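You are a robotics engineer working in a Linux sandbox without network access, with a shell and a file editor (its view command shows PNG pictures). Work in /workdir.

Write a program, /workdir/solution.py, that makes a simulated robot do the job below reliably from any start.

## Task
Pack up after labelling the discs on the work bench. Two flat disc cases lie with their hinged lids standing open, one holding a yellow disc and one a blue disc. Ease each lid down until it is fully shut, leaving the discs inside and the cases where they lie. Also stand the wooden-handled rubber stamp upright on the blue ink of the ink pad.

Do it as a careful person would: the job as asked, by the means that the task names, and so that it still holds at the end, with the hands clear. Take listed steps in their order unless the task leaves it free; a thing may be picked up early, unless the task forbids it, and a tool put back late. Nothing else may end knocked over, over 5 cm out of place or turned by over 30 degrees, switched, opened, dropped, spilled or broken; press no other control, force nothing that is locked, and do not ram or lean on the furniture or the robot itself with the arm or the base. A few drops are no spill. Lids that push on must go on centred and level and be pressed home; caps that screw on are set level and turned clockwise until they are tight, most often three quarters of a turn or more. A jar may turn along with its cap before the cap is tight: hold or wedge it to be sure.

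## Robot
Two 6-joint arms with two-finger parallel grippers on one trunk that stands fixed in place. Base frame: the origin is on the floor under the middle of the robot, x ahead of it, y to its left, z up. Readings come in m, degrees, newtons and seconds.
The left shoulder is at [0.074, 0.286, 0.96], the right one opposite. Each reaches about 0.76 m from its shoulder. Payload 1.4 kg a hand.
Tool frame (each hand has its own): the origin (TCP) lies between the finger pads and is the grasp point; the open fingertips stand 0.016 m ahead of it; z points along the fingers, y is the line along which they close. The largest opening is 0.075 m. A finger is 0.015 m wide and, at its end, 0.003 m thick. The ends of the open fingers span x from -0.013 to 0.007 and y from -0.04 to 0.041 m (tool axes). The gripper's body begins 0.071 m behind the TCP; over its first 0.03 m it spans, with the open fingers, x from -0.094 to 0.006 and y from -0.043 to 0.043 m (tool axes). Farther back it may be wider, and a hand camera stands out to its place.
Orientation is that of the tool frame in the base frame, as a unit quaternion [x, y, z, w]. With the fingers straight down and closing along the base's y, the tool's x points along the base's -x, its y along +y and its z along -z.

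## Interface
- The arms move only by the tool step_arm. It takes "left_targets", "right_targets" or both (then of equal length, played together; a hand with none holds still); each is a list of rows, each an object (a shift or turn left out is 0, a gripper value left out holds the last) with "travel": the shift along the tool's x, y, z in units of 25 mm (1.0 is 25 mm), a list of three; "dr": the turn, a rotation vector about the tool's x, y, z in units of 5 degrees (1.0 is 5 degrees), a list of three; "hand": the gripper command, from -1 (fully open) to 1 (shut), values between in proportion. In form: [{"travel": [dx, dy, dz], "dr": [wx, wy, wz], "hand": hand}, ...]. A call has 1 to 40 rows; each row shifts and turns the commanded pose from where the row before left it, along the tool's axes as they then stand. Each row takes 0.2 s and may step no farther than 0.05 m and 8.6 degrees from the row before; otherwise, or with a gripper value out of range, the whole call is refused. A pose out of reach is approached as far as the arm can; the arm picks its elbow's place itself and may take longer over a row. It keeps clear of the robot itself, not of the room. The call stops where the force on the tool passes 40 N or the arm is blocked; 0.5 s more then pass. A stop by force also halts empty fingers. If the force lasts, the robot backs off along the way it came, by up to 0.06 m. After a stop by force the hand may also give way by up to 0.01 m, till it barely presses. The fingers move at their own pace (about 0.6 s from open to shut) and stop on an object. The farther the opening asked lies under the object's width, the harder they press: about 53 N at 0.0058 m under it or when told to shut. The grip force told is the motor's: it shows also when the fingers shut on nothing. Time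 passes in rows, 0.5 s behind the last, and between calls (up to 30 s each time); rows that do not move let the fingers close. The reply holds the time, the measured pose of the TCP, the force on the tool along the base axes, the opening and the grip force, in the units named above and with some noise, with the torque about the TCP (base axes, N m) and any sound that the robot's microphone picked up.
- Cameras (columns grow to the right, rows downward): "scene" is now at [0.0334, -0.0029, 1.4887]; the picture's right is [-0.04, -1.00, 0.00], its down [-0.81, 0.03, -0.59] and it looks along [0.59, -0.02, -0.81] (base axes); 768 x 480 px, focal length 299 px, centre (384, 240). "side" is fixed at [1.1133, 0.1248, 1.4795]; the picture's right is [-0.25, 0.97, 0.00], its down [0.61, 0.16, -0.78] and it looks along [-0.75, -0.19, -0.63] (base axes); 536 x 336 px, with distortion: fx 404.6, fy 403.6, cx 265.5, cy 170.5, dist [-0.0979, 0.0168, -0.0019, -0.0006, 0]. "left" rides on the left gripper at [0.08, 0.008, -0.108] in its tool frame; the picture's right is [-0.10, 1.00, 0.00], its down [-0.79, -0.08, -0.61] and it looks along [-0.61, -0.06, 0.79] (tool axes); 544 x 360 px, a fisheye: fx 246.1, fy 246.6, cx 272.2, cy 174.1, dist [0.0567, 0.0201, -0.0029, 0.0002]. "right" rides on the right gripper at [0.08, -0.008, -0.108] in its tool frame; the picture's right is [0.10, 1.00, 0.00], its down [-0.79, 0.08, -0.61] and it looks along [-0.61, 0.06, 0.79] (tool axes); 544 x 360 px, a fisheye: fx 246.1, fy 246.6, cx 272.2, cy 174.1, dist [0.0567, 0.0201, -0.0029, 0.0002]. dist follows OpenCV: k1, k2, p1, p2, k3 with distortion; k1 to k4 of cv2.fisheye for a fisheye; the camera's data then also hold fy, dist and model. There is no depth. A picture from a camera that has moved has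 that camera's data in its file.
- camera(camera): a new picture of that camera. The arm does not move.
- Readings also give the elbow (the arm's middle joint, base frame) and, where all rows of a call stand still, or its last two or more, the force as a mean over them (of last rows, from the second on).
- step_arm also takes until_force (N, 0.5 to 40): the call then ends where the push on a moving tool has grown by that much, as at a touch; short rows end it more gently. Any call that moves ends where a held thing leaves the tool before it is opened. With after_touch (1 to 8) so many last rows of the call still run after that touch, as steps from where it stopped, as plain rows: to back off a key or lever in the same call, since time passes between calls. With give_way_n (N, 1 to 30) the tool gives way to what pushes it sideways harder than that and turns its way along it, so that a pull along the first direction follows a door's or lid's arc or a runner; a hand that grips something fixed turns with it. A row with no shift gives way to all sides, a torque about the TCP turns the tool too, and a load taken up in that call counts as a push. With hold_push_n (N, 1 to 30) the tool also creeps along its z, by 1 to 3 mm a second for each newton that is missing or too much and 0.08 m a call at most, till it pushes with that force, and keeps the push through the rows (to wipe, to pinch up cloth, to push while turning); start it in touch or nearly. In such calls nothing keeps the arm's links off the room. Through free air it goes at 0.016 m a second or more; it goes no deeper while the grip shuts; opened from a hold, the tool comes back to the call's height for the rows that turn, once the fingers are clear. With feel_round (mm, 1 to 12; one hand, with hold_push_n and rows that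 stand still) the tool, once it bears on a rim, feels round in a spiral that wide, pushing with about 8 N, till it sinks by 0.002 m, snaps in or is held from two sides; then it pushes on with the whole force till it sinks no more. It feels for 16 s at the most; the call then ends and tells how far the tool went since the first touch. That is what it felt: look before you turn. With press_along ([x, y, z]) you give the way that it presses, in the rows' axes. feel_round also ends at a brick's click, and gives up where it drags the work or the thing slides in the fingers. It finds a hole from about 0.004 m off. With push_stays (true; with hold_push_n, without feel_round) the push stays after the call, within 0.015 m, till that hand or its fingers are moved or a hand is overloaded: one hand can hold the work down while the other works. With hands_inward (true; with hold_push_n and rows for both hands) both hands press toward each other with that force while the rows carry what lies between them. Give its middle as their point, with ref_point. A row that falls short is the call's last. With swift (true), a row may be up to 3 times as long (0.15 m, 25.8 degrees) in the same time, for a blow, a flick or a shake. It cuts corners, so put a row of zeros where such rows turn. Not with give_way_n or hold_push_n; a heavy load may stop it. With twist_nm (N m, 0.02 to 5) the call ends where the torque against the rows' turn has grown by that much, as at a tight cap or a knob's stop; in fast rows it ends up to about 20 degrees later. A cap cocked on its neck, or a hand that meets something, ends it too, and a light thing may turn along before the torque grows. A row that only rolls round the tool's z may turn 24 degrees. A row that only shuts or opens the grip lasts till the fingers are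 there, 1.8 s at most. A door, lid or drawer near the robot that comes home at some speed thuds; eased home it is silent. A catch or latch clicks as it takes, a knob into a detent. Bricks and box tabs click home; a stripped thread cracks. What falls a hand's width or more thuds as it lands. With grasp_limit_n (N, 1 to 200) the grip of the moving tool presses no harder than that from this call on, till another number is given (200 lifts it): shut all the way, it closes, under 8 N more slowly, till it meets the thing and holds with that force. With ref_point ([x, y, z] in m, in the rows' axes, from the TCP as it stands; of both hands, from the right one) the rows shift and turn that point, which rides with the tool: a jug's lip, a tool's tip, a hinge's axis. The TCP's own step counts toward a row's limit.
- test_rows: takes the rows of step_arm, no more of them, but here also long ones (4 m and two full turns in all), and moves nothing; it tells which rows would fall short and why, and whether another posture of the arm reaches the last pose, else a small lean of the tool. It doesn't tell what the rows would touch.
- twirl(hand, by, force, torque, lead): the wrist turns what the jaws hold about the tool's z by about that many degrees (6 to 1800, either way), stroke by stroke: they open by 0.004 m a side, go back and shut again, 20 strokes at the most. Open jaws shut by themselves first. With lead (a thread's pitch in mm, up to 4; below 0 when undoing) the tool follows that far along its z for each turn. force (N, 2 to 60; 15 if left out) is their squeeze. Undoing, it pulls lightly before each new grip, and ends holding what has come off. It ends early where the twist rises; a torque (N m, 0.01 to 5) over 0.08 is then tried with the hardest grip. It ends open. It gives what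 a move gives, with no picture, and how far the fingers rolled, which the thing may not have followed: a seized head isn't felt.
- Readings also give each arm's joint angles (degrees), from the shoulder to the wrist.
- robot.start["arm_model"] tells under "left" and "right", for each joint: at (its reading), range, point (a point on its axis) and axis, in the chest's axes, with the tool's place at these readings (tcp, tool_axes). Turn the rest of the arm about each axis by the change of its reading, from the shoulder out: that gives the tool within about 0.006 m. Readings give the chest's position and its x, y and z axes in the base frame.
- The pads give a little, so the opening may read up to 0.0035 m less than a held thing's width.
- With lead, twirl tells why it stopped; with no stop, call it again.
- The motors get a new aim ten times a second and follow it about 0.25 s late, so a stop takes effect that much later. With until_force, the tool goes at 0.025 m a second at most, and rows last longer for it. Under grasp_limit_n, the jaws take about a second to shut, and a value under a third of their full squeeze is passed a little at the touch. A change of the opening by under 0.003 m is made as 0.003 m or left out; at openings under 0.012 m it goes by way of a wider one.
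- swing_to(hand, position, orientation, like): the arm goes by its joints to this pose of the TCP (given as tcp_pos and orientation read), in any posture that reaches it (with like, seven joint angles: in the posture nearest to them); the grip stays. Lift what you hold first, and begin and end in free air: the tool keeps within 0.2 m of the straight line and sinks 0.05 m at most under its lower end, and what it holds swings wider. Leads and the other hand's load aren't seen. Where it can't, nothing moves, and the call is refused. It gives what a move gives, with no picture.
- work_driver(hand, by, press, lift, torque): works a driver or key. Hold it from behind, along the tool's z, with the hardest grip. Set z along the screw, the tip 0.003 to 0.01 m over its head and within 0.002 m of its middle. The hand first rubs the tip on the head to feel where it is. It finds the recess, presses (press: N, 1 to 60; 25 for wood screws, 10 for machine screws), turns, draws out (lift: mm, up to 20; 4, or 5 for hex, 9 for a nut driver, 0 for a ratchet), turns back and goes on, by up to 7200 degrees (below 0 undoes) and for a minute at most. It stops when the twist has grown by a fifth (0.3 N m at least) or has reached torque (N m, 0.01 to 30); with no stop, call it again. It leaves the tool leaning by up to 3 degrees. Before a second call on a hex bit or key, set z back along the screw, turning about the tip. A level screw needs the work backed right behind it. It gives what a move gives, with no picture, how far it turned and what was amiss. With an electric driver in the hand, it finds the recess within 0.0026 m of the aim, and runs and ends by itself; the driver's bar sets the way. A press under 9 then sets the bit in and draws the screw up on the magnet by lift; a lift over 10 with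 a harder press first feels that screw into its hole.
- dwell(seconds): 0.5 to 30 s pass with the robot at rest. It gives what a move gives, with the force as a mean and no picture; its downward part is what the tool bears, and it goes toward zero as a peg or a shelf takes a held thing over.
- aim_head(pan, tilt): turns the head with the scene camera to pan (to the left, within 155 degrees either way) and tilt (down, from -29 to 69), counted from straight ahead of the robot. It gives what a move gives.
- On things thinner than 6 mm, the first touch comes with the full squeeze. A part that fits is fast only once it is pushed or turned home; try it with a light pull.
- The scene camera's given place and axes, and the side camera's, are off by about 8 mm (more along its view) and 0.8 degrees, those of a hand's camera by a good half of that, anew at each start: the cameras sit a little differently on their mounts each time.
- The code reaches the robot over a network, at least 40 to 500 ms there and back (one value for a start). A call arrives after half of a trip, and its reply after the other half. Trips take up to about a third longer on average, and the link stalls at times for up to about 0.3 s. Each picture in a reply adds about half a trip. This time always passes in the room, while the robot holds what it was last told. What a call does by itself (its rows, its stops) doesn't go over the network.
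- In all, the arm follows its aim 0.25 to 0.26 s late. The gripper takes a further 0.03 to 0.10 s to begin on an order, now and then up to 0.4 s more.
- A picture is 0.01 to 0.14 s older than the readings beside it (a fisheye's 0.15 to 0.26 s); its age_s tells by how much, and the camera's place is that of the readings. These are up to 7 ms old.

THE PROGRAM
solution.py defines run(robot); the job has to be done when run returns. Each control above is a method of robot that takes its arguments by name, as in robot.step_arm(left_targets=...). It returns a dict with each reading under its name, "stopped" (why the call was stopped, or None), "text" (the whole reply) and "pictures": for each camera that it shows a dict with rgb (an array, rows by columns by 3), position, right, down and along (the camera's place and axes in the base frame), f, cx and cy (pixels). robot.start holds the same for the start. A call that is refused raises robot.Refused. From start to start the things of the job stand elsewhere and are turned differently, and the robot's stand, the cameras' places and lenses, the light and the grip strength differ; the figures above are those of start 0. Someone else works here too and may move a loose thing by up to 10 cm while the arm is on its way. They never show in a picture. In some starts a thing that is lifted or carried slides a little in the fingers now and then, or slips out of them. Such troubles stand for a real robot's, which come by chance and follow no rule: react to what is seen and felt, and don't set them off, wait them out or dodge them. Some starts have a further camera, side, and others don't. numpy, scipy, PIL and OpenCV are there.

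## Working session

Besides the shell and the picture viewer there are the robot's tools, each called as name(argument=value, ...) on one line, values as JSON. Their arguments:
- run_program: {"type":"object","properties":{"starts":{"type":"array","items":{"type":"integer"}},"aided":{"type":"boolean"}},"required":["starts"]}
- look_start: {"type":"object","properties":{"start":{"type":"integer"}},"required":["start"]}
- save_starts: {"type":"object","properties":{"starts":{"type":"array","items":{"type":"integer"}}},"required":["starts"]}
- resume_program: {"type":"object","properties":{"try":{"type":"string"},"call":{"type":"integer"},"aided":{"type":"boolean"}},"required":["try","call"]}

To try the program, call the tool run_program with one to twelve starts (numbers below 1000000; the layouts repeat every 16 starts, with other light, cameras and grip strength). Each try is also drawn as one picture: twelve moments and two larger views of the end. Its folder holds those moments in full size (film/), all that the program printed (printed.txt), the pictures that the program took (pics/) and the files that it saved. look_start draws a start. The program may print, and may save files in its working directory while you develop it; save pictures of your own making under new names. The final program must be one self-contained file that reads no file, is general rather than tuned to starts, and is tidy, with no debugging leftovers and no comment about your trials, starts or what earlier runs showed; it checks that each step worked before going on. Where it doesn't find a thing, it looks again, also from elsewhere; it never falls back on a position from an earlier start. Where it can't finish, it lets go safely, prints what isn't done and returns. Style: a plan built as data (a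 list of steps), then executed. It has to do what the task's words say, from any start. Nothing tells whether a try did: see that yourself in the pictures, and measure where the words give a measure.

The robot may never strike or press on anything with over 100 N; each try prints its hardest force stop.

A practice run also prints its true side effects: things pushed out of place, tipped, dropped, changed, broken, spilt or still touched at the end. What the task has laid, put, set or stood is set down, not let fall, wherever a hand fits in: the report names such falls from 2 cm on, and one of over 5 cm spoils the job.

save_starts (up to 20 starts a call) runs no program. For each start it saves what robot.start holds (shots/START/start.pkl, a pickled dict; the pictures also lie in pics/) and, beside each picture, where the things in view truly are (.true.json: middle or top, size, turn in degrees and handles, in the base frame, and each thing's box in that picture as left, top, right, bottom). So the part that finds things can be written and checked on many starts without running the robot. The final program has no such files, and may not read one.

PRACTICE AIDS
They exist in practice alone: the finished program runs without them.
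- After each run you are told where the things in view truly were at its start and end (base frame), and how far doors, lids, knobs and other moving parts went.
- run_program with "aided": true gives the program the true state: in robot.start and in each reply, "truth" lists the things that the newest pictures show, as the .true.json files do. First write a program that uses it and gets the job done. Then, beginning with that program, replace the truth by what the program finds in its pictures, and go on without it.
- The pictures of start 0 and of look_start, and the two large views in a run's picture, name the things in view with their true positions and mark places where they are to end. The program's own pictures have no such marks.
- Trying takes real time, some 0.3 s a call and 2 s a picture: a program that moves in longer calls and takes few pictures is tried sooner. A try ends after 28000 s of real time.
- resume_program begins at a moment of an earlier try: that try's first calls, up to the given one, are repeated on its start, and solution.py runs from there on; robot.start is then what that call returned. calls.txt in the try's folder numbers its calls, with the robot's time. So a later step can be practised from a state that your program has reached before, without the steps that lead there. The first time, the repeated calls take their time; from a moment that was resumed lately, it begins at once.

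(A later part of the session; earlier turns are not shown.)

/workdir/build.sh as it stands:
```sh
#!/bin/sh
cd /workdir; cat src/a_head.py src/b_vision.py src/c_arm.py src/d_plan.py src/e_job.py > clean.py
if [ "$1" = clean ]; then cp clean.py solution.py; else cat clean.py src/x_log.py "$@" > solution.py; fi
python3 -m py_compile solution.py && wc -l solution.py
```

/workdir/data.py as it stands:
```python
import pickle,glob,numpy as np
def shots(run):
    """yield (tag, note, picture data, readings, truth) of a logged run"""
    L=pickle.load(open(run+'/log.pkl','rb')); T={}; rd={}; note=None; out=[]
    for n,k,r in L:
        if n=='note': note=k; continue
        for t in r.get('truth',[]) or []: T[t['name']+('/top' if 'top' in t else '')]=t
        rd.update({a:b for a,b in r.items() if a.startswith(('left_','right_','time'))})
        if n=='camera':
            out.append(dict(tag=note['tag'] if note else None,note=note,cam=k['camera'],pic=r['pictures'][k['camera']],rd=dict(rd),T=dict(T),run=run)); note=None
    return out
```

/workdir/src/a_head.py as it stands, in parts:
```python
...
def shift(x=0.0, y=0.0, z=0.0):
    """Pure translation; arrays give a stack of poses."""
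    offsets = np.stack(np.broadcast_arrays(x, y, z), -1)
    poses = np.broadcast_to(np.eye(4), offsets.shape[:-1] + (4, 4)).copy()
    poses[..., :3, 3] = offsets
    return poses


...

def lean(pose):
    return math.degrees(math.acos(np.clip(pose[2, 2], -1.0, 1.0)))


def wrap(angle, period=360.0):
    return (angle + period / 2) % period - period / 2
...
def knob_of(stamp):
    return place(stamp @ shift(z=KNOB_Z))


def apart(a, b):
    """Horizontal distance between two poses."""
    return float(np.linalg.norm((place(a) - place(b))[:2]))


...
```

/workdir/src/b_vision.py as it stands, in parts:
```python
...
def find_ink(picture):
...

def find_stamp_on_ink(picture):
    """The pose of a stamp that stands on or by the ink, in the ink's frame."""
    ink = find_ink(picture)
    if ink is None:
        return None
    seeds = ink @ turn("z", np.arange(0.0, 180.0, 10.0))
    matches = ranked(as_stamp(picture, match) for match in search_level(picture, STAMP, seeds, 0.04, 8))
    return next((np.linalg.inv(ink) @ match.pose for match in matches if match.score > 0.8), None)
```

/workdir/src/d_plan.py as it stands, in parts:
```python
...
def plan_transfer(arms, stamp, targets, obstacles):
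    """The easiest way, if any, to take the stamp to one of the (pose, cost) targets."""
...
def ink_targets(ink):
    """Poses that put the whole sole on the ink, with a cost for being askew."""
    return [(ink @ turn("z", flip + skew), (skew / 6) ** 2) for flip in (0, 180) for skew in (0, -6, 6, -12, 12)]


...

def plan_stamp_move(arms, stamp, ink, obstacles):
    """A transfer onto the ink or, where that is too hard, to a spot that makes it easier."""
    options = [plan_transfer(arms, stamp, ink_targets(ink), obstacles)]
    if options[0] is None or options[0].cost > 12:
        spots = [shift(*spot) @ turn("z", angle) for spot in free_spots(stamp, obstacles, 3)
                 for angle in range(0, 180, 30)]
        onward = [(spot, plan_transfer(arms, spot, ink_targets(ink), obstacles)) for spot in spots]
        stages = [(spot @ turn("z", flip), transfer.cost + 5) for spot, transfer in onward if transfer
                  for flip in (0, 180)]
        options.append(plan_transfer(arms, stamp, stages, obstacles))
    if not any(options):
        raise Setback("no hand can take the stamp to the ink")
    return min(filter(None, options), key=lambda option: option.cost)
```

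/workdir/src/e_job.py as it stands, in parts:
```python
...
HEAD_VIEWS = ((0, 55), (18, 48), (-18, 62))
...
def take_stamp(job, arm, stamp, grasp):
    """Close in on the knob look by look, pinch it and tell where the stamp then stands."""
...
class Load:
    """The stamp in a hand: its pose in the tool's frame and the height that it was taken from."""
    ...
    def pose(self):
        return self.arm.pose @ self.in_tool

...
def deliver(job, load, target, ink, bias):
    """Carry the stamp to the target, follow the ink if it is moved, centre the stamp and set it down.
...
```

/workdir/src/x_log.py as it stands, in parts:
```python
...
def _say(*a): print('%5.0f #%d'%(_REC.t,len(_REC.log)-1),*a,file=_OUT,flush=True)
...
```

```bash
cd /workdir && cat src/e_job.py src/x_log.py
```

```text
# ---------------------------------------------------------------- what the robot knows of the bench

HEAD_VIEWS = ((0, 55), (18, 48), (-18, 62))
COLOURS = ("yellow", "blue")


class Job:
    """The robot at the bench, with what it has seen and done there so far."""

    def __init__(self, robot):
        self.link = Link(robot)
        self.arms = [Arm(self.link, side) for side in ("left", "right")]
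        self.head_view = None
        self.cases, self.latched = {}, set()

    def head_picture(self, view=HEAD_VIEWS[0]):
        if view != self.head_view:
            self.link.call("aim_head", pan=view[0], tilt=view[1])
            self.head_view = view
        return self.link.picture("scene")

    def views(self):
        """Pictures of the bench from one place after another."""
        for view in HEAD_VIEWS:
            yield self.head_picture(view)
        if "side" in self.link.cameras:
            yield self.link.picture("side")
        for arm in self.arms:
            arm.travel(arm.lookout)
            picture = self.link.picture(arm.side)
            arm.park()
            yield picture

    def find(self, what, finder, first=None):
        """Look, in the given picture first, until the finder tells where the thing is."""
        for picture in itertools.chain([first] if first else [], self.views()):
            pose = finder(picture)
            if pose is not None:
                return pose
        raise Setback(f"{what} is not to be seen")

    def obstacles(self, ink=None, stamp=None, but=None):
        things = [(case, CASE_BOX if colour in self.latched else OPEN_CASE_BOX)
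                  for colour, case in self.cases.items() if colour != but]
        return [(pose, box) for pose, box in things + [(ink, PAD_BOX), (stamp, STAMP_BOX)] if pose is not None]

    def clear_hands(self):
        """Set down whatever is held, draw back from the bench and park."""
        for arm in self.arms:
            if arm.holding:
                arm.touch_down(0.01, 0.06)
                arm.grip(FULL_OPENING)
            if arm.pose[2, 3] < BENCH_Z + 0.14:
                arm.follow([backed_off(arm.pose, STAND_OFF)], step=0.012)
            arm.park()


# ---------------------------------------------------------------- shutting a case

def shut_lid(job, colour):
    """Lead the lid down along its arc with the shut fingertips, until its catch takes."""
    picture = job.head_picture()
    for disc in COLOURS:
        case = find_open_case(picture, disc)
        if case is not None:
            job.cases[disc] = case
            job.latched.discard(disc)
    if colour not in job.cases:
        job.cases[colour] = job.find(f"the {colour} disc", partial(find_open_case, colour=colour))
    case = job.cases[colour]
    arm, attitude = plan_push(job.arms, case, job.obstacles(find_ink(picture), find_stamp(picture), but=colour))
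    path = push_path(case, attitude)

    arm.travel(shift(z=0.09) @ path[0], opening=0.0)
    for pose in (arm.aim, path[0]):
        arm.move([pose, pose], step=0.02)
        seen = find_open_case(job.head_picture(), colour)
        if seen is not None and apart(seen, case) > 0.015 and job.head_view == HEAD_VIEWS[0]:
            raise Setback("the case has been moved")

    job.link.sounds.clear()
    arm.move(path[1:], step=0.007)
    for _ in range(4):
        if not job.link.heard("click"):
            job.link.call("dwell", seconds=1.0)
    if job.link.heard("click") or arm.touch_down(0.008, 0.04, firmness=6):
        job.latched.add(colour)


def lid_is_shut(job, colour):
    return colour in job.latched and find_open_case(job.head_picture(), colour) is None


# ---------------------------------------------------------------- moving the stamp

GRIP_FORCE, HOVER = 30.0, 0.016


def sight_stamp(job, arm, expected, reach, turns=(0,)):
    """Where the hand's camera sees the resting stamp; a slight lean is the soft arm's, not its own."""
    match = search_near(job.link.picture(arm.side), STAMP, expected, reach, turns, tilt=8.0)
    if match.score < 0.4:
        raise Setback("the stamp is not where it was")
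    twist = twist_to(expected, match.pose)
    if math.hypot(*twist[:2]) > 12:
        return match.pose
    turned = turn("z", twist[2]) @ expected
    return shift(*knob_of(match.pose) - knob_of(turned)) @ turned


def take_stamp(job, arm, stamp, grasp):
    """Close in on the knob look by look, pinch it and tell where the stamp then stands."""
    for distance in (STAND_OFF, 0.03, 0.0, 0.0, 0.0, 0.0):
        arm.reach(backed_off(stamp @ grasp, distance))
        stamp = sight_stamp(job, arm, stamp, 0.015)
        miss = np.linalg.norm(place(stamp @ grasp) - place(arm.pose))
        if miss < 0.003:
            break
    if miss > 0.007:
        raise Setback("the fingers do not settle round the knob")
    arm.grip(0.0, grasp_limit_n=GRIP_FORCE)
    if not 0.022 < arm.gap < 0.036:
        arm.grip(FULL_OPENING)
        raise Setback("the fingers missed the knob")
    return stamp


class Load:
    """The stamp in a hand: its pose in the tool's frame and the height that it was taken from."""

    def __init__(self, job, arm, stamp):
        self.job, self.arm = job, arm
        self.in_tool, self.floor = np.linalg.inv(arm.pose) @ stamp, lowest(stamp)

    @property
    def pose(self):
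        return self.arm.pose @ self.in_tool

    @property
    def grasp(self):
        return np.linalg.inv(self.in_tool)

    def look(self):
        """A picture from the hand, in which the stamp is measured anew: it may have slid."""
        picture = self.job.link.picture(self.arm.side)
        if not self.arm.holding:
            raise Setback("the stamp slipped out of the fingers")
        match = search_near(picture, STAMP, self.pose, 0.012, (-24, -12, 0, 12, 24), self.arm.pose[:3, 1], tilt=8.0)
        if match.score > 0.4:
            self.in_tool = np.linalg.inv(self.arm.pose) @ match.pose
        return picture

    def carry_to(self, target):
        path = carry_path(self.pose, target, 0.015, 4.0, self.floor) @ self.grasp
        self.arm.reach(path[0], tolerance=0.004, step=0.008)
        self.arm.move(path[1:])
        self.arm.reach(path[-1], tolerance=0.004)

    def nudge_to(self, wanted, obstacles):
        """Correct the stamp's place, and as much of its attitude as the arm and the room allow."""
        stamp, arm = self.pose, self.arm
        for share in (1.0, 0.6, 0.3, 0.0):
            change = shift(*place(wanted) - place(stamp)) @ spun(place(stamp), share * twist_to(stamp, wanted))
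            if np.isfinite(strain(arm, (shift(z=-HOVER) @ change @ arm.pose)[None, None], KNOB_WIDTH, obstacles)[0]):
                break
        arm.move([change @ arm.aim] * 2, step=0.008, swing=3.0)

    def set_down(self, target):
        height = lowest(self.pose) - target[2, 3]
        if not self.arm.touch_down(height - 0.008, height + 0.03):
            raise Setback("the stamp found nothing to stand on")
        self.arm.grip(FULL_OPENING)


def sight_ink(picture, expected, stamp):
    """Where the hand's camera sees the ink past the held stamp, or None."""
    handle = np.concatenate([circle(8) * radius + (0, 0, z) for z, radius in zip(HANDLE_Z, HANDLE_R)])
    for part in (STAMP_HULL[STAMP_HULL[:, 2] < KNOB_Z], handle):
        picture.blank(INK.cue, carry(stamp, part))
    match = search_near(picture, INK, expected, 0.025, (-6, 0, 6))
    return match.pose if match.score > 0.42 else None


def retarget(job, load, ink):
    """The easiest pose on the ink for the grasp in hand, else one on a bare spot of the bench."""
    obstacles = job.obstacles(ink)
    spots = [(shift(*spot) @ turn("z", angle), 100.0) for spot in free_spots(load.pose, obstacles, 6)
             for angle in range(0, 360, 30)]
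    cost, target = min(((extra + delivery_strain(load.arm, load.pose, pose, load.grasp[None], obstacles)[0], pose)
                        for pose, extra in ink_targets(ink) + spots), key=lambda option: option[0])
    if not np.isfinite(cost):
        raise Setback("the stamp cannot be taken anywhere with this grasp")
    return target


def deliver(job, load, target, ink, bias):
    """Carry the stamp to the target, follow the ink if it is moved, centre the stamp and set it down.

    The target and the ink are as the head sees them; bias takes that to where the hand finds them.
    """
    aim = bias @ target
    load.carry_to(aim)
    for _ in range(7):
        seen = find_ink(job.head_picture())
        if seen is not None and (apart(seen, ink) > 0.015 or abs(wrap(heading(seen) - heading(ink), 180)) > 8):
            ink, target = seen, retarget(job, load, seen)
            aim = bias @ target
            load.carry_to(aim)
            continue
        picture = load.look()
        if apart(target, ink) < 0.01:
            on_ink = np.linalg.inv(ink) @ target
            close = sight_ink(picture, aim @ np.linalg.inv(on_ink), load.pose)
            aim = aim if close is None else close @ on_ink
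        if apart(load.pose, aim) < 0.003 and np.linalg.norm(twist_to(load.pose, aim)) < 6:
            break
        load.nudge_to(shift(z=HOVER) @ aim, job.obstacles(ink))
    load.set_down(aim)


def stand_stamp(job):
    """Take the stamp by its knob and stand it on the ink, or on the way there."""
    picture = job.head_picture()
    ink, found = job.find("the ink", find_ink, picture), job.find("the stamp", find_stamp, picture)
    obstacles = job.obstacles(ink)
    first = plan_stamp_move(job.arms, found, ink, obstacles)
    arm = first.arm
    arm.travel(backed_off(found @ first.grasp, STAND_OFF), opening=FULL_OPENING)
    arm.reach(arm.aim, tolerance=0.005)

    stamp = sight_stamp(job, arm, found, 0.035, (-24, -16, -8, 0, 8, 16, 24))
    bias = shift(*knob_of(stamp) - knob_of(found))
    transfer = plan_stamp_move([arm], np.linalg.inv(bias) @ stamp, ink, obstacles)
    if np.linalg.norm(twist_to(arm.aim, stamp @ transfer.grasp)) > 25:
        arm.travel(backed_off(stamp @ transfer.grasp, STAND_OFF))
    load = Load(job, arm, take_stamp(job, arm, stamp, transfer.grasp))
    deliver(job, load, transfer.target, ink, bias)


def stamp_is_on_ink(job):
    for view in HEAD_VIEWS:
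        picture = job.head_picture(view)
        if find_ink(picture) is not None:
            stamp = find_stamp_on_ink(picture)
            return (stamp is not None and abs(stamp[0, 3]) < 0.018 and abs(stamp[1, 3]) < 0.014
                    and abs(wrap(heading(stamp), 180)) < 30)
    return False


# ---------------------------------------------------------------- the plan

Step = namedtuple("Step", "goal act check attempts")

PLAN = [
    Step("shut the case of the yellow disc",
         partial(shut_lid, colour="yellow"), partial(lid_is_shut, colour="yellow"), 3),
    Step("shut the case of the blue disc",
         partial(shut_lid, colour="blue"), partial(lid_is_shut, colour="blue"), 3),
    Step("stand the stamp on the ink", stand_stamp, stamp_is_on_ink, 7),
]


def attempt(action, job):
    """What the action gives, or None after telling what set it back."""
    try:
        return action(job)
    except Setback as setback:
        print(f"Setback: {setback}")
        return None


def run(robot):
    job = Job(robot)
    attempt(Job.clear_hands, job)
    for step in PLAN:
        for _ in range(step.attempts):
            attempt(step.act, job)
            attempt(Job.clear_hands, job)
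            if attempt(step.check, job):
                break
    undone = [step.goal for step in PLAN if not attempt(step.check, job)]
    print("Not done: " + "; ".join(undone) if undone else "Both cases are shut and the stamp stands on the ink.")

# ==== development wrapper (not part of the solution)
import pickle as _pickle, time as _time
np.set_printoptions(precision=1,suppress=True,linewidth=200)
_OUT=open('rep.txt','w'); _REC=None
class _Rec:
    def __init__(s, robot):
        s._r=robot; s.start=robot.start; s.Refused=robot.Refused; s.log=[('start',{},robot.start)]; s.T={}; s.t=0; s.rd=dict(robot.start); s._see(robot.start)
    def _see(s,r):
        s.t=r.get('time_s',s.t); s.rd.update(r)
        for t in r.get('truth',[]) or []:
            s.T[t['name']+('/top' if 'top' in t else '')]=t
    def __getattr__(s,n):
        f=getattr(s._r,n)
        def g(**k):
            r=f(**k); s.log.append((n,k,r)); s._see(r)
            if r.get('stopped') or r.get('heard'): _say('  !!',n,r.get('stopped'),r.get('heard'))
            return r
        return g
def _say(*a): print('%5.0f #%d'%(_REC.t,len(_REC.log)-1),*a,file=_OUT,flush=True)
def _P(p):
    if p is None: return 'None'
    if isinstance(p,Match): return '%.2f %s'%(p.score,_P(p.pose))
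    if isinstance(p,Transfer): return '%s cost %.1f tilt %.0f -> %s'%(p.arm.side,p.cost,math.degrees(math.atan2(-p.grasp[2,0],-p.grasp[2,2])),_P(p.target))
    if isinstance(p,np.ndarray) and p.shape==(4,4): return '(%.0f %.0f %.0f h%.0f l%.0f)'%(*1000*place(p),heading(p),lean(p))
    return str(p)
def _wrap(name,extra=None,owner=None):
    f=getattr(owner,name) if owner else globals()[name]
    def g(*a,**k):
        t=_time.process_time()
        try: r=f(*a,**k)
        except Setback as e: _say(name,'SETBACK',e); raise
        _say(name,_P(r),extra(r,*a,**k) if extra else '','[%.1fs]'%(_time.process_time()-t))
        return r
    if owner: setattr(owner,name,g)
    else: globals()[name]=g
def _near(r,pic,model,exp,*a,**k):
    _REC.log.append(('note',dict(tag='fit',model=model.cue,pose=r.pose,score=r.score,expected=exp),{}))
    t=_REC.T.get('rubber stamp')
    return '%s d %s'%(model.cue,1000*(place(r.pose)-place(exp)))+(' TRUE %s tilt %s'%(t['handles'][0],t['tilt']) if t and model.cue=='wood' else '')
_wrap('find_ink'); _wrap('find_stamp'); _wrap('find_stamp_on_ink'); _wrap('plan_stamp_move'); _wrap('search_near',_near); _wrap('retarget')
_sm=stamp_matches
def stamp_matches(p):
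    r=_sm(p); _say('  stamp_matches',_P(r[0]) if r else None,'next %.2f'%max([m.score for m in r if apart(m.pose,r[0].pose)>0.06],default=0)); return r
_wrap('take_stamp',lambda r,job,arm,*a:'gap %.4f kit %s'%(arm.gap,1000*knob_of(np.linalg.inv(arm.pose)@r)))
_wrap('look',lambda r,l:'gap %.4f kit %s pose %s'%(l.arm.gap,1000*knob_of(l.in_tool),_P(l.pose)),Load)
_wrap('touch_down',lambda r,a,*x,**k:'%s lag %s'%(np.array(x)*1000,1000*(place(a.pose)-place(a.aim))),Arm)
_run=run
def run(robot):
    global _REC
    _REC=_Rec(robot)
    try: _run(_REC)
    finally: _pickle.dump(_REC.log,open('log.pkl','wb'))
```

```bash
cd /workdir && ls runs | tail -8 && head -40 runs/012_start2/rep.txt; cat t_plan2.py | head -60; cat vt.py | head -80
```

```text
009_start12
009_start2
009_start3
009_start4
009_start5
009_start7
012_start2
012_start3
    8 #4 find_ink (723 -57 774 h154 l0)  [0.7s]
    8 #4   stamp_matches 1.16 (353 -14 760 h98 l0) next 0.93
    8 #4 find_stamp (353 -14 760 h98 l0)  [7.1s]
   34 #11   !! dwell None click
   41 #15 find_ink (724 -57 774 h155 l0)  [0.8s]
   41 #15   stamp_matches 1.17 (352 -15 760 h98 l0) next 0.92
   41 #15 find_stamp (352 -15 760 h98 l0)  [7.1s]
   68 #21   !! step_arm None click
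   74 #25 find_ink (723 -57 774 h155 l0)  [0.8s]
   74 #25   stamp_matches 1.14 (352 -14 760 h100 l0) next 0.74
   74 #25 find_stamp (352 -14 760 h100 l0)  [7.5s]
   74 #25 plan_stamp_move left cost 8.6 tilt 45 -> (360 0 760 h30 l0)  [5.7s]
   96 #30 search_near 0.49 (337 -27 784 h100 l2) wood d [-14.9 -13.   23.8] [0.4s]
   96 #30 plan_stamp_move SETBACK no hand can take the stamp to the ink
  105 #33 find_ink (723 -57 774 h155 l0)  [0.7s]
  105 #33 find_ink (723 -57 774 h155 l0)  [0.6s]
  105 #33 find_stamp_on_ink None  [1.0s]
  105 #34 find_ink (723 -57 774 h154 l0)  [0.8s]
  105 #34   stamp_matches 1.15 (353 -15 760 h100 l0) next 0.73
  105 #34 find_stamp (353 -15 760 h100 l0)  [7.1s]
  105 #34 plan_stamp_move left cost 8.7 tilt 45 -> (360 0 760 h30 l0)  [4.9s]
  127 #39 search_near 0.50 (337 -28 784 h100 l2) wood d [-16.2 -13.6  24. ] [0.4s]
  127 #39 plan_stamp_move SETBACK no hand can take the stamp to the ink
  136 #42 find_ink (723 -57 774 h154 l0)  [0.8s]
  136 #42 find_ink (723 -57 774 h154 l0)  [0.6s]
  136 #42 find_stamp_on_ink None  [1.0s]
  136 #43 find_ink (723 -57 774 h155 l0)  [0.8s]
  136 #43   stamp_matches 1.14 (352 -14 760 h100 l0) next 0.66
  136 #43 find_stamp (352 -14 760 h100 l0)  [7.5s]
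  136 #43 plan_stamp_move left cost 8.6 tilt 45 -> (360 0 760 h30 l0)  [5.5s]
  158 #48 search_near 0.49 (337 -26 784 h99 l1) wood d [-15.3 -12.   23.6] [0.4s]
  158 #48 plan_stamp_move SETBACK no hand can take the stamp to the ink
  167 #51 find_ink (724 -57 774 h154 l0)  [0.9s]
  167 #51 find_ink (724 -57 774 h154 l0)  [0.7s]
  167 #51 find_stamp_on_ink None  [1.1s]
  167 #52 find_ink (723 -57 774 h154 l0)  [0.8s]
  167 #52   stamp_matches 1.16 (353 -15 760 h100 l0) next 0.72
  167 #52 find_stamp (353 -15 760 h100 l0)  [7.9s]
  167 #52 plan_stamp_move left cost 8.8 tilt 45 -> (360 0 760 h30 l0)  [5.4s]
  191 #57 search_near 0.49 (337 -27 784 h99 l3) wood d [-15.7 -12.2  24.1] [0.4s]
from t_plan import *
from multiprocessing import Pool
def setup(s):
    r=R(); r.start=pickle.load(open(f'shots/{s}/start.pkl','rb')); l=Link(r); arms=[Arm(l,x) for x in('left','right')]
    stamp,ink,cs=truth(s); return arms,stamp,ink,[(c,CASE_BOX) for c in cs]+[(ink,PAD_BOX)]
def f(s):
    arms,stamp,ink,ob=setup(s); t0=time.time()
    t=plan_stamp_move(arms,stamp,ink,ob); a,b=stamp@t.grasp,t.target@t.grasp
    kit=place(np.linalg.inv(t.grasp)@shift(z=KNOB_Z))
    way=carry_path(stamp,t.target,0.02,5)@t.grasp
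    return f'{s} {t.arm.side[0]} cost {t.cost:.1f} direct {apart(t.target,ink)<0.01} tilt {np.degrees(np.arctan2(-t.grasp[2,0],-t.grasp[2,2])):.0f} z {1000*kit[2]:.0f} d {wrap(heading(t.target)-heading(ink),180):.0f} {t.arm.joints(a)} {t.arm.joints(b)} {1000*clearance(np.array([a,b]),0.075,ob)} way {t.arm.slack(way).min():.0f} {time.time()-t0:.1f}s'
if __name__=='__main__': print('\n'.join(Pool(2).map(f,range(16))))
import time,sys,json,glob,pickle
from data import *
from PIL import Image
exec(''.join(open(f'src/{f}.py').read() for f in('a_head','b_vision','c_arm','d_plan')))
np.set_printoptions(precision=1,suppress=True,linewidth=200)
def t_stamp(T):
    st=T['rubber stamp']; 
    if st['tilt']>60:
        return None
    return shift(*st['handles'][0])@turn('z',st['yaw'])@shift(z=-0.061)
def t_ink(T):
    p=T.get('ink pad/top')
    if p: return shift(*p['top'])@turn('z',p['yaw'])
    p=T['ink pad']; return shift(*p['centre'][:2],0.774)@turn('z',p['yaw'])@shift(y=-0.036)
def t_case(T,n):
    t=T[n+' disc case lid']; return shift(*t['pivot'][:2],0.76)@turn('z',math.degrees(math.atan2(t['axis'][1],t['axis'][0])))@shift(y=0.066)
def toolpose(s,side=None):
    side=side or s['cam']; P=shift(*s['rd'][side+'_tcp_pos']); P[:3,:3]=Rotation.from_quat(s['rd'][side+'_orientation']).as_matrix(); return P
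def draw(pic,items,size=300,text=''):
    px=[trace(pic,m,p)[1] for m,p in items]; a=np.concatenate(px); c=(a.min(0)+a.max(0))/2; h=(a.max(0)-a.min(0)).max()*0.62+4; k=size/2/h
    M=np.float32([[k,0,size/2-k*c[0]],[0,k,size/2-k*c[1]]])
    im=cv2.warpAffine(pic.rgb.astype(np.uint8),M,(size,size),flags=cv2.INTER_CUBIC)
    for p in a: cv2.circle(im,tuple(np.rint(M@[*p,1]).astype(int)),1,(0,255,0),-1)
    cv2.putText(im,text,(2,12),0,0.42,(255,255,255),1)
    return im
def sheet(ims,cols,name='pics/a.png'):
    ims=list(ims)+[ims[0]*0]*(-len(ims)%cols)
    Image.fromarray(np.vstack([np.hstack(ims[i:i+cols]) for i in range(0,len(ims),cols)])).save(name)
def rv(A,B): return Rotation.from_matrix(A[:3,:3]@B[:3,:3].T).as_rotvec(degrees=True)
```

```bash
cd /workdir && python3 - <<'E'
import re
p='src/d_plan.py'; s=open(p).read()
s=s.replace('''def plan_stamp_move(arms, stamp, ink, obstacles):
    """A transfer onto the ink or, where that is too hard, to a spot that makes it easier."""
    options = [plan_transfer(arms, stamp, ink_targets(ink), obstacles)]''','''def plan_stamp_move(takers, arms, stamp, ink, obstacles):
    """A transfer by one of the takers onto the ink or, where that is too hard, to a spot from
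    which any of the arms gets it there more easily."""
    options = [plan_transfer(takers, stamp, ink_targets(ink), obstacles)]''')
s=s.replace('''        options.append(plan_transfer(arms, stamp, stages, obstacles))''','''        options.append(plan_transfer(takers, stamp, stages, obstacles))''')
open(p,'w').write(s)
p='src/e_job.py'; s=open(p).read()
s=s.replace("first = plan_stamp_move(job.arms, found, ink, obstacles)","first = plan_stamp_move(job.arms, job.arms, found, ink, obstacles)")
s=s.replace('''    bias = shift(*knob_of(stamp) - knob_of(found))
    transfer = plan_stamp_move([arm], np.linalg.inv(bias) @ stamp, ink, obstacles)
''','''    turned = shift(*knob_of(found) - knob_of(stamp)) @ stamp
    transfer = plan_stamp_move([arm], job.arms, turned, ink, obstacles)
''')
s=s.replace('''    load = Load(job, arm, take_stamp(job, arm, stamp, transfer.grasp))
    deliver(job, load, transfer.target, ink, bias)
''','''    stamp = take_stamp(job, arm, stamp, transfer.grasp)
    deliver(job, Load(job, arm, stamp), transfer.target, ink, shift(*knob_of(stamp) - knob_of(found)))
''')
s=s.replace('''        if seen is not None and apart(seen, case) > 0.015 and job.head_view == HEAD_VIEWS[0]:''','''        if seen is not None and apart(seen, case) > 0.015:''')
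s=s.replace('''        if find_ink(picture) is not None:
            stamp = find_stamp_on_ink(picture)
''','''        ink = find_ink(picture)
        if ink is not None:
            stamp = find_stamp_on_ink(picture, ink)
''')
open(p,'w').write(s)
p='src/b_vision.py'; s=open(p).read()
s=s.replace('''def find_stamp_on_ink(picture):
    """The pose of a stamp that stands on or by the ink, in the ink's frame."""
    ink = find_ink(picture)
    if ink is None:
        return None
''','''def find_stamp_on_ink(picture, ink):
    """The pose of a stamp that stands on or by the ink, in the ink's frame."""
''')
open(p,'w').write(s)
p='src/a_head.py'; s=open(p).read()
s=s.replace('''def lean(pose):
    return math.degrees(math.acos(np.clip(pose[2, 2], -1.0, 1.0)))


''','')
open(p,'w').write(s)
p='src/x_log.py'; s=open(p).read()
s=s.replace("def _say(","def lean(pose): return math.degrees(math.acos(np.clip(pose[2, 2], -1.0, 1.0)))\ndef _say(",1)
open(p,'w').write(s)
E
grep -n "lean(" src/[a-e]_*.py | grep -v aided; sed -i 's/t=plan_stamp_move(arms,stamp/t=plan_stamp_move(arms,arms,stamp/' t_plan2.py; ./build.sh
```

```text
1207 solution.py
```

run_program(starts=[2,6,0,1,4,5])

```text
start 2: the program ran to its end; ended at 230 s after 128 calls; force stops 0; side effects: none; picture: runs/013_start2/film.png
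truly, at the start (base frame, m): mix disc case lid middle [0.55, -0.297, 0.833], turned to 100.0 degrees (shut 0.0, open 170.0); backup disc case lid middle [0.55, 0.053, 0.833], turned to 100.0 degrees (shut 0.0, open 170.0); rubber stamp middle [0.342, -0.016, 0.799], turned -82.0 degrees; ink pad top [0.716, -0.055, 0.774], turned -25.0 degrees; backup disc case middle [0.55, 0.122, 0.764], turned -180.0 degrees; backup disc middle [0.55, 0.13, 0.765], turned -180.0 degrees
truly, at the end (base frame, m): mix disc case lid middle [0.55, -0.221, 0.77], turned to -0.0 degrees (shut 0.0, open 170.0); backup disc case lid middle [0.55, 0.129, 0.77], turned to -0.0 degrees (shut 0.0, open 170.0); rubber stamp middle [0.717, -0.057, 0.813], turned 155.0 degrees; ink pad top [0.717, -0.054, 0.774], turned -25.0 degrees; mix disc case middle [0.55, -0.228, 0.764], turned -180.0 degrees; mix disc middle [0.55, -0.22, 0.765], turned -180.0 degrees
truly, parts that move: mix disc case lid turns from 0 (shut) to 170 (open) degrees: 100 at the start, 0 to 100 on the way, -0 at the end; backup disc case lid turns from 0 (shut) to 170 (open) degrees: 100 at the start, -0 to 100 on the way, -0 at the end; desk fan vanes turns from 0 (shut) to 180 (open) degrees: -0 at the start, -0 to -0 on the way, -0 at the end; desk fan speed dial turns from 0 (shut) to 120 (open) degrees: 0 at the start, 0 to 0 on the way, 0 at the end; spray bottle trigger turns from 0 (shut) to 20 (open) degrees: -0 at the start, -0 to -0 on the way, -0 at the end; kitchen scale tare button slides from 0 (shut) to 2 (open) mm: -0 at the start, -0 to -0 on the way, -0 at the end
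Both cases are shut and the stamp stands on the ink.

start 6: the program ran to its end; ended at 122 s after 62 calls; force stops 0; side effects: none; picture: runs/013_start6/film.png
truly, at the start (base frame, m): mix disc case lid middle [0.55, -0.297, 0.833], turned to 100.0 degrees (shut 0.0, open 170.0); backup disc case lid middle [0.55, 0.053, 0.833], turned to 100.0 degrees (shut 0.0, open 170.0); rubber stamp middle [0.394, -0.119, 0.799], turned 149.0 degrees; ink pad top [0.729, -0.066, 0.774], turned 19.0 degrees; backup disc case middle [0.55, 0.122, 0.764], turned -180.0 degrees; backup disc middle [0.55, 0.13, 0.765], turned -180.0 degrees
truly, at the end (base frame, m): mix disc case lid middle [0.55, -0.221, 0.77], turned to -0.0 degrees (shut 0.0, open 170.0); backup disc case lid middle [0.55, 0.129, 0.77], turned to -0.0 degrees (shut 0.0, open 170.0); rubber stamp middle [0.724, -0.067, 0.813], turned -156.0 degrees; ink pad top [0.729, -0.066, 0.774], turned 19.0 degrees
truly, parts that move: mix disc case lid turns from 0 (shut) to 170 (open) degrees: 100 at the start, -0 to 100 on the way, -0 at the end; backup disc case lid turns from 0 (shut) to 170 (open) degrees: 100 at the start, -0 to 100 on the way, -0 at the end; desk fan vanes turns from 0 (shut) to 180 (open) degrees: -0 at the start, -0 to -0 on the way, -0 at the end; desk fan speed dial turns from 0 (shut) to 120 (open) degrees: 0 at the start, 0 to 0 on the way, 0 at the end; spray bottle trigger turns from 0 (shut) to 20 (open) degrees: -0 at the start, -0 to -0 on the way, -0 at the end; kitchen scale tare button slides from 0 (shut) to 2 (open) mm: -0 at the start, -0 to -0 on the way, -0 at the end
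Both cases are shut and the stamp stands on the ink.

start 0: the program ran to its end; ended at 146 s after 68 calls; force stops 0; side effects: none; picture: runs/013_start0/film.png
truly, at the start (base frame, m): mix disc case lid middle [0.5, -0.297, 0.833], turned to 100.0 degrees (shut 0.0, open 170.0); backup disc case lid middle [0.5, 0.053, 0.833], turned to 100.0 degrees (shut 0.0, open 170.0); rubber stamp middle [0.33, -0.05, 0.799], turned 13.0 degrees; ink pad top [0.643, -0.19, 0.774], turned -6.0 degrees; backup disc case middle [0.5, 0.122, 0.764], turned -180.0 degrees; backup disc middle [0.5, 0.13, 0.765], turned -180.0 degrees; mix disc middle [0.5, -0.22, 0.765], turned -180.0 degrees; mix disc case middle [0.5, -0.228, 0.764], turned -180.0 degrees
truly, at the end (base frame, m): mix disc case lid middle [0.5, -0.222, 0.77], turned to -0.0 degrees (shut 0.0, open 170.0); backup disc case lid middle [0.5, 0.129, 0.77], turned to -0.0 degrees (shut 0.0, open 170.0); rubber stamp middle [0.647, -0.189, 0.813], turned -5.0 degrees; ink pad top [0.646, -0.19, 0.774], turned -6.0 degrees; track sheet middle [0.58, 0.39, 0.76], turned -86.0 degrees; mix disc case middle [0.5, -0.228, 0.764], turned -180.0 degrees; mix disc middle [0.5, -0.22, 0.765], turned -180.0 degrees
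truly, parts that move: mix disc case lid turns from 0 (shut) to 170 (open) degrees: 100 at the start, -0 to 100 on the way, -0 at the end; backup disc case lid turns from 0 (shut) to 170 (open) degrees: 100 at the start, -0 to 100 on the way, -0 at the end; desk fan vanes turns from 0 (shut) to 180 (open) degrees: -0 at the start, -0 to -0 on the way, -0 at the end; desk fan speed dial turns from 0 (shut) to 120 (open) degrees: 0 at the start, 0 to 0 on the way, 0 at the end; spray bottle trigger turns from 0 (shut) to 20 (open) degrees: -0 at the start, -0 to -0 on the way, -0 at the end; kitchen scale tare button slides from 0 (shut) to 2 (open) mm: -0 at the start, -0 to -0 on the way, -0 at the end
Both cases are shut and the stamp stands on the ink.

start 1: the program ran to its end; ended at 149 s after 81 calls; force stops 0; side effects: none; picture: runs/013_start1/film.png
truly, at the start (base frame, m): mix disc case lid middle [0.5, -0.297, 0.833], turned to 100.0 degrees (shut 0.0, open 170.0); backup disc case lid middle [0.5, 0.053, 0.833], turned to 100.0 degrees (shut 0.0, open 170.0); rubber stamp middle [0.501, -0.081, 0.799], turned -176.0 degrees; ink pad top [0.61, -0.1, 0.774], turned -6.0 degrees; backup disc middle [0.5, 0.13, 0.765], turned -180.0 degrees; backup disc case middle [0.5, 0.122, 0.764], turned -180.0 degrees; mix disc case middle [0.5, -0.228, 0.764], turned -180.0 degrees; mix disc middle [0.5, -0.22, 0.765], turned -180.0 degrees
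truly, at the end (base frame, m): mix disc case lid middle [0.5, -0.222, 0.77], turned to -0.0 degrees (shut 0.0, open 170.0); backup disc case lid middle [0.5, 0.128, 0.77], turned to -0.0 degrees (shut 0.0, open 170.0); rubber stamp middle [0.614, -0.097, 0.813], turned 174.0 degrees; ink pad top [0.61, -0.1, 0.774], turned -6.0 degrees; mix disc case middle [0.5, -0.228, 0.764], turned 180.0 degrees; mix disc middle [0.5, -0.22, 0.765], turned 180.0 degrees; track sheet middle [0.58, 0.39, 0.76], turned -86.0 degrees
truly, parts that move: mix disc case lid turns from 0 (shut) to 170 (open) degrees: 100 at the start, -0 to 100 on the way, -0 at the end; backup disc case lid turns from 0 (shut) to 170 (open) degrees: 100 at the start, -0 to 100 on the way, -0 at the end; desk fan vanes turns from 0 (shut) to 180 (open) degrees: -0 at the start, -0 to -0 on the way, -0 at the end; desk fan speed dial turns from 0 (shut) to 120 (open) degrees: 0 at the start, 0 to 0 on the way, 0 at the end; spray bottle trigger turns from 0 (shut) to 20 (open) degrees: -0 at the start, -0 to -0 on the way, -0 at the end; kitchen scale tare button slides from 0 (shut) to 2 (open) mm: -0 at the start, -0 to -0 on the way, -0 at the end
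Both cases are shut and the stamp stands on the ink.

start 4: the program ran to its end; ended at 158 s after 83 calls; force stops 0; side effects: none; picture: runs/013_start4/film.png
truly, at the start (base frame, m): mix disc case lid middle [0.5, -0.297, 0.833], turned to 100.0 degrees (shut 0.0, open 170.0); backup disc case lid middle [0.5, 0.053, 0.833], turned to 100.0 degrees (shut 0.0, open 170.0); rubber stamp middle [0.345, 0.082, 0.799], turned 171.0 degrees; ink pad top [0.69, -0.042, 0.774], turned 82.0 degrees; backup disc middle [0.5, 0.13, 0.765], turned -180.0 degrees; backup disc case middle [0.5, 0.122, 0.764], turned -180.0 degrees; mix disc case middle [0.5, -0.228, 0.764], turned -180.0 degrees; mix disc middle [0.5, -0.22, 0.765], turned -180.0 degrees; track sheet middle [0.58, 0.39, 0.76], turned -86.0 degrees
truly, at the end (base frame, m): mix disc case lid middle [0.5, -0.222, 0.77], turned to -0.0 degrees (shut 0.0, open 170.0); backup disc case lid middle [0.5, 0.128, 0.77], turned to -0.0 degrees (shut 0.0, open 170.0); rubber stamp middle [0.698, -0.036, 0.813], turned 81.0 degrees; ink pad top [0.689, -0.041, 0.774], turned 82.0 degrees; mix disc case middle [0.5, -0.228, 0.764], turned -180.0 degrees; mix disc middle [0.5, -0.22, 0.765], turned -180.0 degrees; track sheet middle [0.58, 0.39, 0.76], turned -86.0 degrees
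truly, parts that move: mix disc case lid turns from 0 (shut) to 170 (open) degrees: 100 at the start, -0 to 100 on the way, -0 at the end; backup disc case lid turns from 0 (shut) to 170 (open) degrees: 100 at the start, -0 to 100 on the way, -0 at the end; desk fan vanes turns from 0 (shut) to 180 (open) degrees: -0 at the start, -0 to -0 on the way, -0 at the end; desk fan speed dial turns from 0 (shut) to 120 (open) degrees: 0 at the start, 0 to 0 on the way, 0 at the end; kitchen scale tare button slides from 0 (shut) to 2 (open) mm: -0 at the start, -0 to -0 on the way, -0 at the end; spray bottle trigger turns from 0 (shut) to 20 (open) degrees: -0 at the start, -0 to -0 on the way, -0 at the end
Both cases are shut and the stamp stands on the ink.

start 5: the program ran to its end; ended at 135 s after 67 calls; force stops 0; side effects: none; picture: runs/013_start5/film.png
truly, at the start (base frame, m): mix disc case lid middle [0.55, -0.247, 0.833], turned to 100.0 degrees (shut 0.0, open 170.0); backup disc case lid middle [0.55, 0.103, 0.833], turned to 100.0 degrees (shut 0.0, open 170.0); rubber stamp middle [0.404, 0.052, 0.799], turned 41.0 degrees; ink pad top [0.694, -0.079, 0.774], turned -144.0 degrees; backup disc case middle [0.55, 0.172, 0.764], turned -180.0 degrees; backup disc middle [0.55, 0.18, 0.765], turned -180.0 degrees
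truly, at the end (base frame, m): mix disc case lid middle [0.55, -0.172, 0.77], turned to -0.0 degrees (shut 0.0, open 170.0); backup disc case lid middle [0.55, 0.178, 0.77], turned to -0.0 degrees (shut 0.0, open 170.0); rubber stamp middle [0.694, -0.076, 0.813], turned 32.0 degrees; ink pad top [0.696, -0.078, 0.774], turned -145.0 degrees
truly, parts that move: mix disc case lid turns from 0 (shut) to 170 (open) degrees: 100 at the start, -0 to 100 on the way, -0 at the end; backup disc case lid turns from 0 (shut) to 170 (open) degrees: 100 at the start, -0 to 100 on the way, -0 at the end; desk fan vanes turns from 0 (shut) to 180 (open) degrees: -0 at the start, -0 to -0 on the way, -0 at the end; desk fan speed dial turns from 0 (shut) to 120 (open) degrees: 0 at the start, 0 to 0 on the way, 0 at the end; kitchen scale tare button slides from 0 (shut) to 2 (open) mm: -0 at the start, -0 to -0 on the way, -0 at the end; spray bottle trigger turns from 0 (shut) to 20 (open) degrees: -0 at the start, -0 to -0 on the way, -0 at the end
Both cases are shut and the stamp stands on the ink.
```

```bash
cd /workdir && ls runs/013_start4 && for s in 4 2; do echo == $s; grep -v "stamp_matches" runs/013_start$s/rep.txt | cut -c1-150; done
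```

```text
calls.txt
film
film.png
log.pkl
pics
printed.txt
rep.txt
solution.py
== 4
    8 #4 find_ink (699 -46 774 h82 l0)  [1.0s]
    8 #4 find_stamp (352 80 760 h171 l0)  [2.3s]
   32 #11   !! dwell None click
   38 #15 find_ink (699 -47 774 h82 l0)  [1.0s]
   38 #15 find_stamp (352 80 760 h-9 l0)  [2.4s]
   62 #21   !! step_arm None click
   68 #25 find_ink (699 -47 774 h82 l0)  [0.8s]
   68 #25 find_stamp (353 80 760 h-9 l0)  [1.9s]
   68 #25 plan_stamp_move right cost 1.1 tilt 60 -> (699 -47 774 h-98 l0)  [0.2s]
   82 #30 search_near 0.62 (351 95 763 h-6 l8) wood d [-1.5 15.7  3. ] [0.5s]
   82 #30 plan_stamp_move right cost 1.2 tilt 60 -> (699 -47 774 h-98 l0)  [0.1s]
   86 #34 search_near 0.64 (352 99 760 h-7 l7) wood d [ 7.1  9.2 -2.8] [0.3s]
   90 #38 search_near 0.61 (347 97 761 h-7 l8) wood d [0.3 3.8 1.8] [0.2s]
   93 #42 search_near 0.59 (343 99 762 h-4 l9) wood d [1.8 8.2 2. ] [0.2s]
   96 #46 search_near 0.61 (344 100 762 h-3 l10) wood d [5.9 8.9 0.2] [0.2s]
  100 #47 take_stamp (340 91 761 h-3 l0) gap 0.0294 kit [-0.4  0.3 -3.3] [1.0s]
  111 #53 find_ink (698 -46 774 h81 l0)  [0.8s]
  111 #55 search_near 0.57 (700 -47 796 h-95 l16) wood d [ 13.2 -10.3   4. ] [0.3s]
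  111 #55 look <<run_path>.Picture object at 0x7f8090464ad0> gap 0.0291 kit [-2.4  0.4 -3.2] pose (700 -47 796 h-95 l16) [0.3s]
  111 #56 search_near 0.57 (685 -36 785 h82 l6) ink d [-1.3 -0.1  9.9] [0.1s]
  115 #58 find_ink (696 -46 774 h81 l0)  [0.7s]
  115 #60 search_near 0.56 (689 -39 790 h-99 l6) wood d [-0.  -0.2 -0. ] [0.3s]
  115 #60 look <<run_path>.Picture object at 0x7f809faacaa0> gap 0.0291 kit [-2.4  0.6 -3.2] pose (689 -39 790 h-99 l6) [0.3s]
  115 #61 search_near 0.62 (685 -33 786 h83 l6) ink d [-0.4  3.1  1.2] [0.1s]
  118 #63 find_ink (696 -45 774 h81 l0)  [0.8s]
  118 #65 search_near 0.56 (679 -34 794 h-97 l4) wood d [-0.2  0.1 -0.1] [0.3s]
  118 #65 look <<run_path>.Picture object at 0x7f80a4c03c50> gap 0.0291 kit [-2.2  0.4 -3.3] pose (679 -34 794 h-97 l4) [0.3s]
  118 #66 search_near 0.60 (686 -33 787 h83 l7) ink d [ 1.2 -0.1  1. ] [0.1s]
  121 #68 find_ink (696 -46 774 h82 l0)  [0.8s]
  121 #70 search_near 0.56 (682 -33 798 h-97 l5) wood d [ 0.3 -0.2 -0.2] [0.3s]
  121 #70 look <<run_path>.Picture object at 0x7f809077b570> gap 0.0291 kit [-2.3  0.3 -2.9] pose (682 -33 798 h-97 l5) [0.4s]
  121 #71 search_near 0.61 (686 -32 787 h84 l7) ink d [ 0.5  0.3 -0.3] [0.1s]
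  124 #73 find_ink (697 -46 774 h83 l0)  [0.7s]
  124 #75 search_near 0.55 (687 -32 803 h-97 l7) wood d [ 0.9 -0.3  0.5] [0.3s]
  124 #75 look <<run_path>.Picture object at 0x7f80a4c03c50> gap 0.0291 kit [-3.1  0.2 -2.5] pose (687 -32 803 h-97 l7) [0.3s]
  124 #76 search_near 0.60 (686 -34 787 h83 l6) ink d [-0.3 -1.4  0.1] [0.1s]
  144 #91 touch_down True [ 6.4 44.4] lag [0.6 0.7 8.8] [0.0s]
  155 #95 find_ink (697 -45 774 h83 l0)  [0.9s]
  155 #95 find_stamp_on_ink (6 -10 0 h176 l0)  [0.4s]
  155 #98 find_ink (697 -45 774 h83 l0)  [0.9s]
  155 #98 find_stamp_on_ink (6 -10 0 h-2 l0)  [0.5s]
== 2
    8 #4 find_ink (723 -57 774 h155 l0)  [0.9s]
    8 #4 find_stamp (353 -15 760 h98 l0)  [8.0s]
   34 #10   !! step_arm None click
   40 #14 find_ink (723 -56 774 h155 l0)  [0.8s]
   40 #14 find_stamp (352 -15 760 h98 l0)  [7.8s]
   69 #20   !! step_arm None click
   76 #24 find_ink (723 -57 774 h154 l0)  [0.9s]
   76 #24 find_stamp (352 -14 760 h98 l0)  [8.9s]
   76 #24 plan_stamp_move right cost 11.8 tilt 63 -> (723 -57 774 h-14 l0)  [0.2s]
   95 #28 search_near 0.61 (338 -3 756 h100 l3) wood d [-14.4  10.9  -4.2] [0.4s]
   95 #28 plan_stamp_move right cost 8.7 tilt 45 -> (360 0 760 h30 l0)  [4.0s]
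  102 #31 search_near 0.65 (341 -1 755 h101 l3) wood d [ 5.7  4.5 -0.5] [0.2s]
  105 #35 search_near 0.67 (341 -3 756 h101 l3) wood d [ 2.7 -0.5  0.8] [0.2s]
  109 #40 search_near 0.60 (340 -2 755 h101 l4) wood d [ 2.3  2.6 -0.7] [0.2s]
  112 #41 take_stamp (337 -4 755 h101 l0) gap 0.0285 kit [-4.3 -0.3 -4. ] [0.6s]
  120 #46 find_ink (724 -57 774 h154 l0)  [0.7s]
  120 #48 search_near 0.47 (345 7 786 h30 l29) wood d [ 1.5 -1.9 -2.1] [0.4s]
  120 #48 look <<run_path>.Picture object at 0x7f9c93551cc0> gap 0.0285 kit [-17.3   6.1  23. ] pose (345 7 786 h30 l29) [0.4s]
  124 #50 find_ink (724 -57 774 h155 l0)  [0.7s]
  124 #52 search_near 0.47 (344 9 772 h30 l13) wood d [-2.1 -1.9  0.7] [0.3s]
  124 #52 look <<run_path>.Picture object at 0x7f9c9359c890> gap 0.0285 kit [-16.6   6.3  20.5] pose (344 9 772 h30 l13) [0.3s]
  126 #54 find_ink (723 -57 774 h154 l0)  [0.8s]
  126 #56 search_near 0.47 (344 9 770 h30 l13) wood d [ 0.8  0.2 -0.3] [0.3s]
  126 #56 look <<run_path>.Picture object at 0x7f9ca2bacaa0> gap 0.0285 kit [-16.7   6.   21.4] pose (344 9 770 h30 l13) [0.3s]
  128 #58 find_ink (723 -57 774 h154 l0)  [0.8s]
  128 #60 search_near 0.47 (339 6 769 h28 l11) wood d [-4.3 -3.  -0.5] [0.3s]
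  128 #60 look <<run_path>.Picture object at 0x7f9ca7d7bc50> gap 0.0285 kit [-13.2   5.6  15.1] pose (339 6 769 h28 l11) [0.3s]
  131 #62 find_ink (723 -57 774 h154 l0)  [0.8s]
  131 #64 search_near 0.48 (345 12 773 h28 l10) wood d [1.4 0.4 0.2] [0.3s]
  131 #64 look <<run_path>.Picture object at 0x7f9c938b32f0> gap 0.0285 kit [-13.9   5.5  15.7] pose (345 12 773 h28 l10) [0.3s]
  133 #66 find_ink (723 -57 774 h154 l0)  [0.8s]
  133 #68 search_near 0.48 (344 11 770 h28 l11) wood d [-1.  -0.2 -0.2] [0.3s]
  133 #68 look <<run_path>.Picture object at 0x7f9ca7d7bc50> gap 0.0285 kit [-13.3   5.7  15.2] pose (344 11 770 h28 l11) [0.3s]
  136 #70 find_ink (723 -57 774 h155 l0)  [0.8s]
  136 #72 search_near 0.46 (350 14 771 h28 l8) wood d [5.  3.6 0.6] [0.3s]
  136 #72 look <<run_path>.Picture object at 0x7f9c935efe30> gap 0.0285 kit [-8.4  4.9  3.9] pose (350 14 771 h28 l8) [0.3s]
  146 #80 touch_down True [ 0.7 38.7] lag [1.6 2.5 6.5] [0.0s]
  155 #84 find_ink (723 -58 774 h155 l0)  [0.9s]
  155 #84 find_stamp_on_ink None  [0.5s]
  155 #85 find_ink (722 -57 774 h155 l0)  [0.9s]
  155 #85 find_stamp (355 -1 760 h-154 l0)  [2.1s]
  155 #85 plan_stamp_move right cost 3.6 tilt 63 -> (722 -57 774 h155 l0)  [0.2s]
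  166 #90 search_near 0.68 (346 11 759 h-152 l4) wood d [-9.  12.5 -1.3] [0.4s]
  166 #90 plan_stamp_move right cost 3.6 tilt 63 -> (722 -57 774 h155 l0)  [0.1s]
  172 #96 search_near 0.69 (348 13 759 h-153 l4) wood d [ 5.6  3.8 -0. ] [0.2s]
  176 #101 search_near 0.60 (345 14 759 h-153 l5) wood d [0.7 3.2 0.6] [0.3s]
  181 #106 search_near 0.55 (344 18 759 h-158 l5) wood d [ 3.7  5.6 -0.2] [0.3s]
  184 #107 take_stamp (340 14 758 h-157 l0) gap 0.0290 kit [-4.2 -0.6  0.6] [0.8s]
  197 #115 find_ink (723 -57 774 h153 l0)  [0.8s]
  197 #117 search_near 0.59 (704 -48 781 h162 l12) wood d [-1.6 -5.8  0.6] [0.3s]
  197 #117 look <<run_path>.Picture object at 0x7f9c938b32f0> gap 0.0290 kit [-5.4  4.2  4.5] pose (704 -48 781 h162 l12) [0.3s]
  197 #118 search_near 0.54 (719 -53 776 h157 l2) ink d [ 11.2 -11.5   4. ] [0.1s]
  200 #120 find_ink (724 -56 774 h157 l0)  [0.9s]
  200 #122 search_near 0.63 (717 -57 790 h154 l3) wood d [2.5 1.4 1.8] [0.4s]
  200 #122 look <<run_path>.Picture object at 0x7f9ca7d7bc50> gap 0.0290 kit [-7.8  5.   6.1] pose (717 -57 790 h154 l3) [0.5s]
  200 #123 search_near 0.68 (719 -54 778 h156 l3) ink d [-0.  -1.5  1.4] [0.2s]
  203 #125 find_ink (723 -56 774 h156 l0)  [0.8s]
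  203 #127 search_near 0.62 (719 -55 796 h156 l3) wood d [ 0.5  0.1 -0.1] [0.3s]
  203 #127 look <<run_path>.Picture object at 0x7f9c938b32f0> gap 0.0290 kit [-7.9  4.9  6.3] pose (719 -55 796 h156 l3) [0.3s]
  203 #128 search_near 0.73 (724 -52 776 h157 l3) ink d [ 4.8  2.7 -1.4] [0.2s]
  206 #130 find_ink (723 -57 774 h153 l0)  [0.8s]
  206 #132 search_near 0.63 (725 -52 806 h157 l3) wood d [-0.2  0.2  0. ] [0.3s]
  206 #132 look <<run_path>.Picture object at 0x7f9ca7d7bc50> gap 0.0290 kit [-7.8  5.1  6.2] pose (725 -52 806 h157 l3) [0.3s]
  206 #133 search_near 0.63 (722 -51 776 h156 l3) ink d [-1.6  0.8 -0.7] [0.2s]
  208 #135 find_ink (723 -57 774 h153 l0)  [0.8s]
  208 #137 search_near 0.64 (727 -51 801 h155 l4) wood d [-0.6 -0.  -0.5] [0.4s]
  208 #137 look <<run_path>.Picture object at 0x7f9c938b32f0> gap 0.0290 kit [-7.1  5.   5.8] pose (727 -51 801 h155 l4) [0.4s]
  208 #138 search_near 0.67 (724 -48 775 h156 l3) ink d [ 1.6  3.2 -0.9] [0.1s]
  211 #140 find_ink (724 -55 774 h157 l0)  [0.9s]
  211 #142 search_near 0.63 (722 -50 785 h157 l3) wood d [ 0.3 -0.3  0.4] [0.3s]
  211 #142 look <<run_path>.Picture object at 0x7f9ca7d7bc50> gap 0.0290 kit [-7.7  5.1  6.1] pose (722 -50 785 h157 l3) [0.4s]
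  211 #143 search_near 0.63 (720 -49 776 h157 l3) ink d [-4.  -1.   1.3] [0.2s]
  218 #148 touch_down True [-0.9 37.1] lag [ 8.2  4.6 -3.5] [0.0s]
  228 #152 find_ink (725 -56 774 h156 l0)  [0.8s]
  228 #152 find_stamp_on_ink (-5 1 0 h-178 l0)  [0.4s]
  228 #155 find_ink (725 -56 774 h155 l0)  [0.9s]
  228 #155 find_stamp_on_ink (-5 1 0 h-175 l0)  [0.5s]
```

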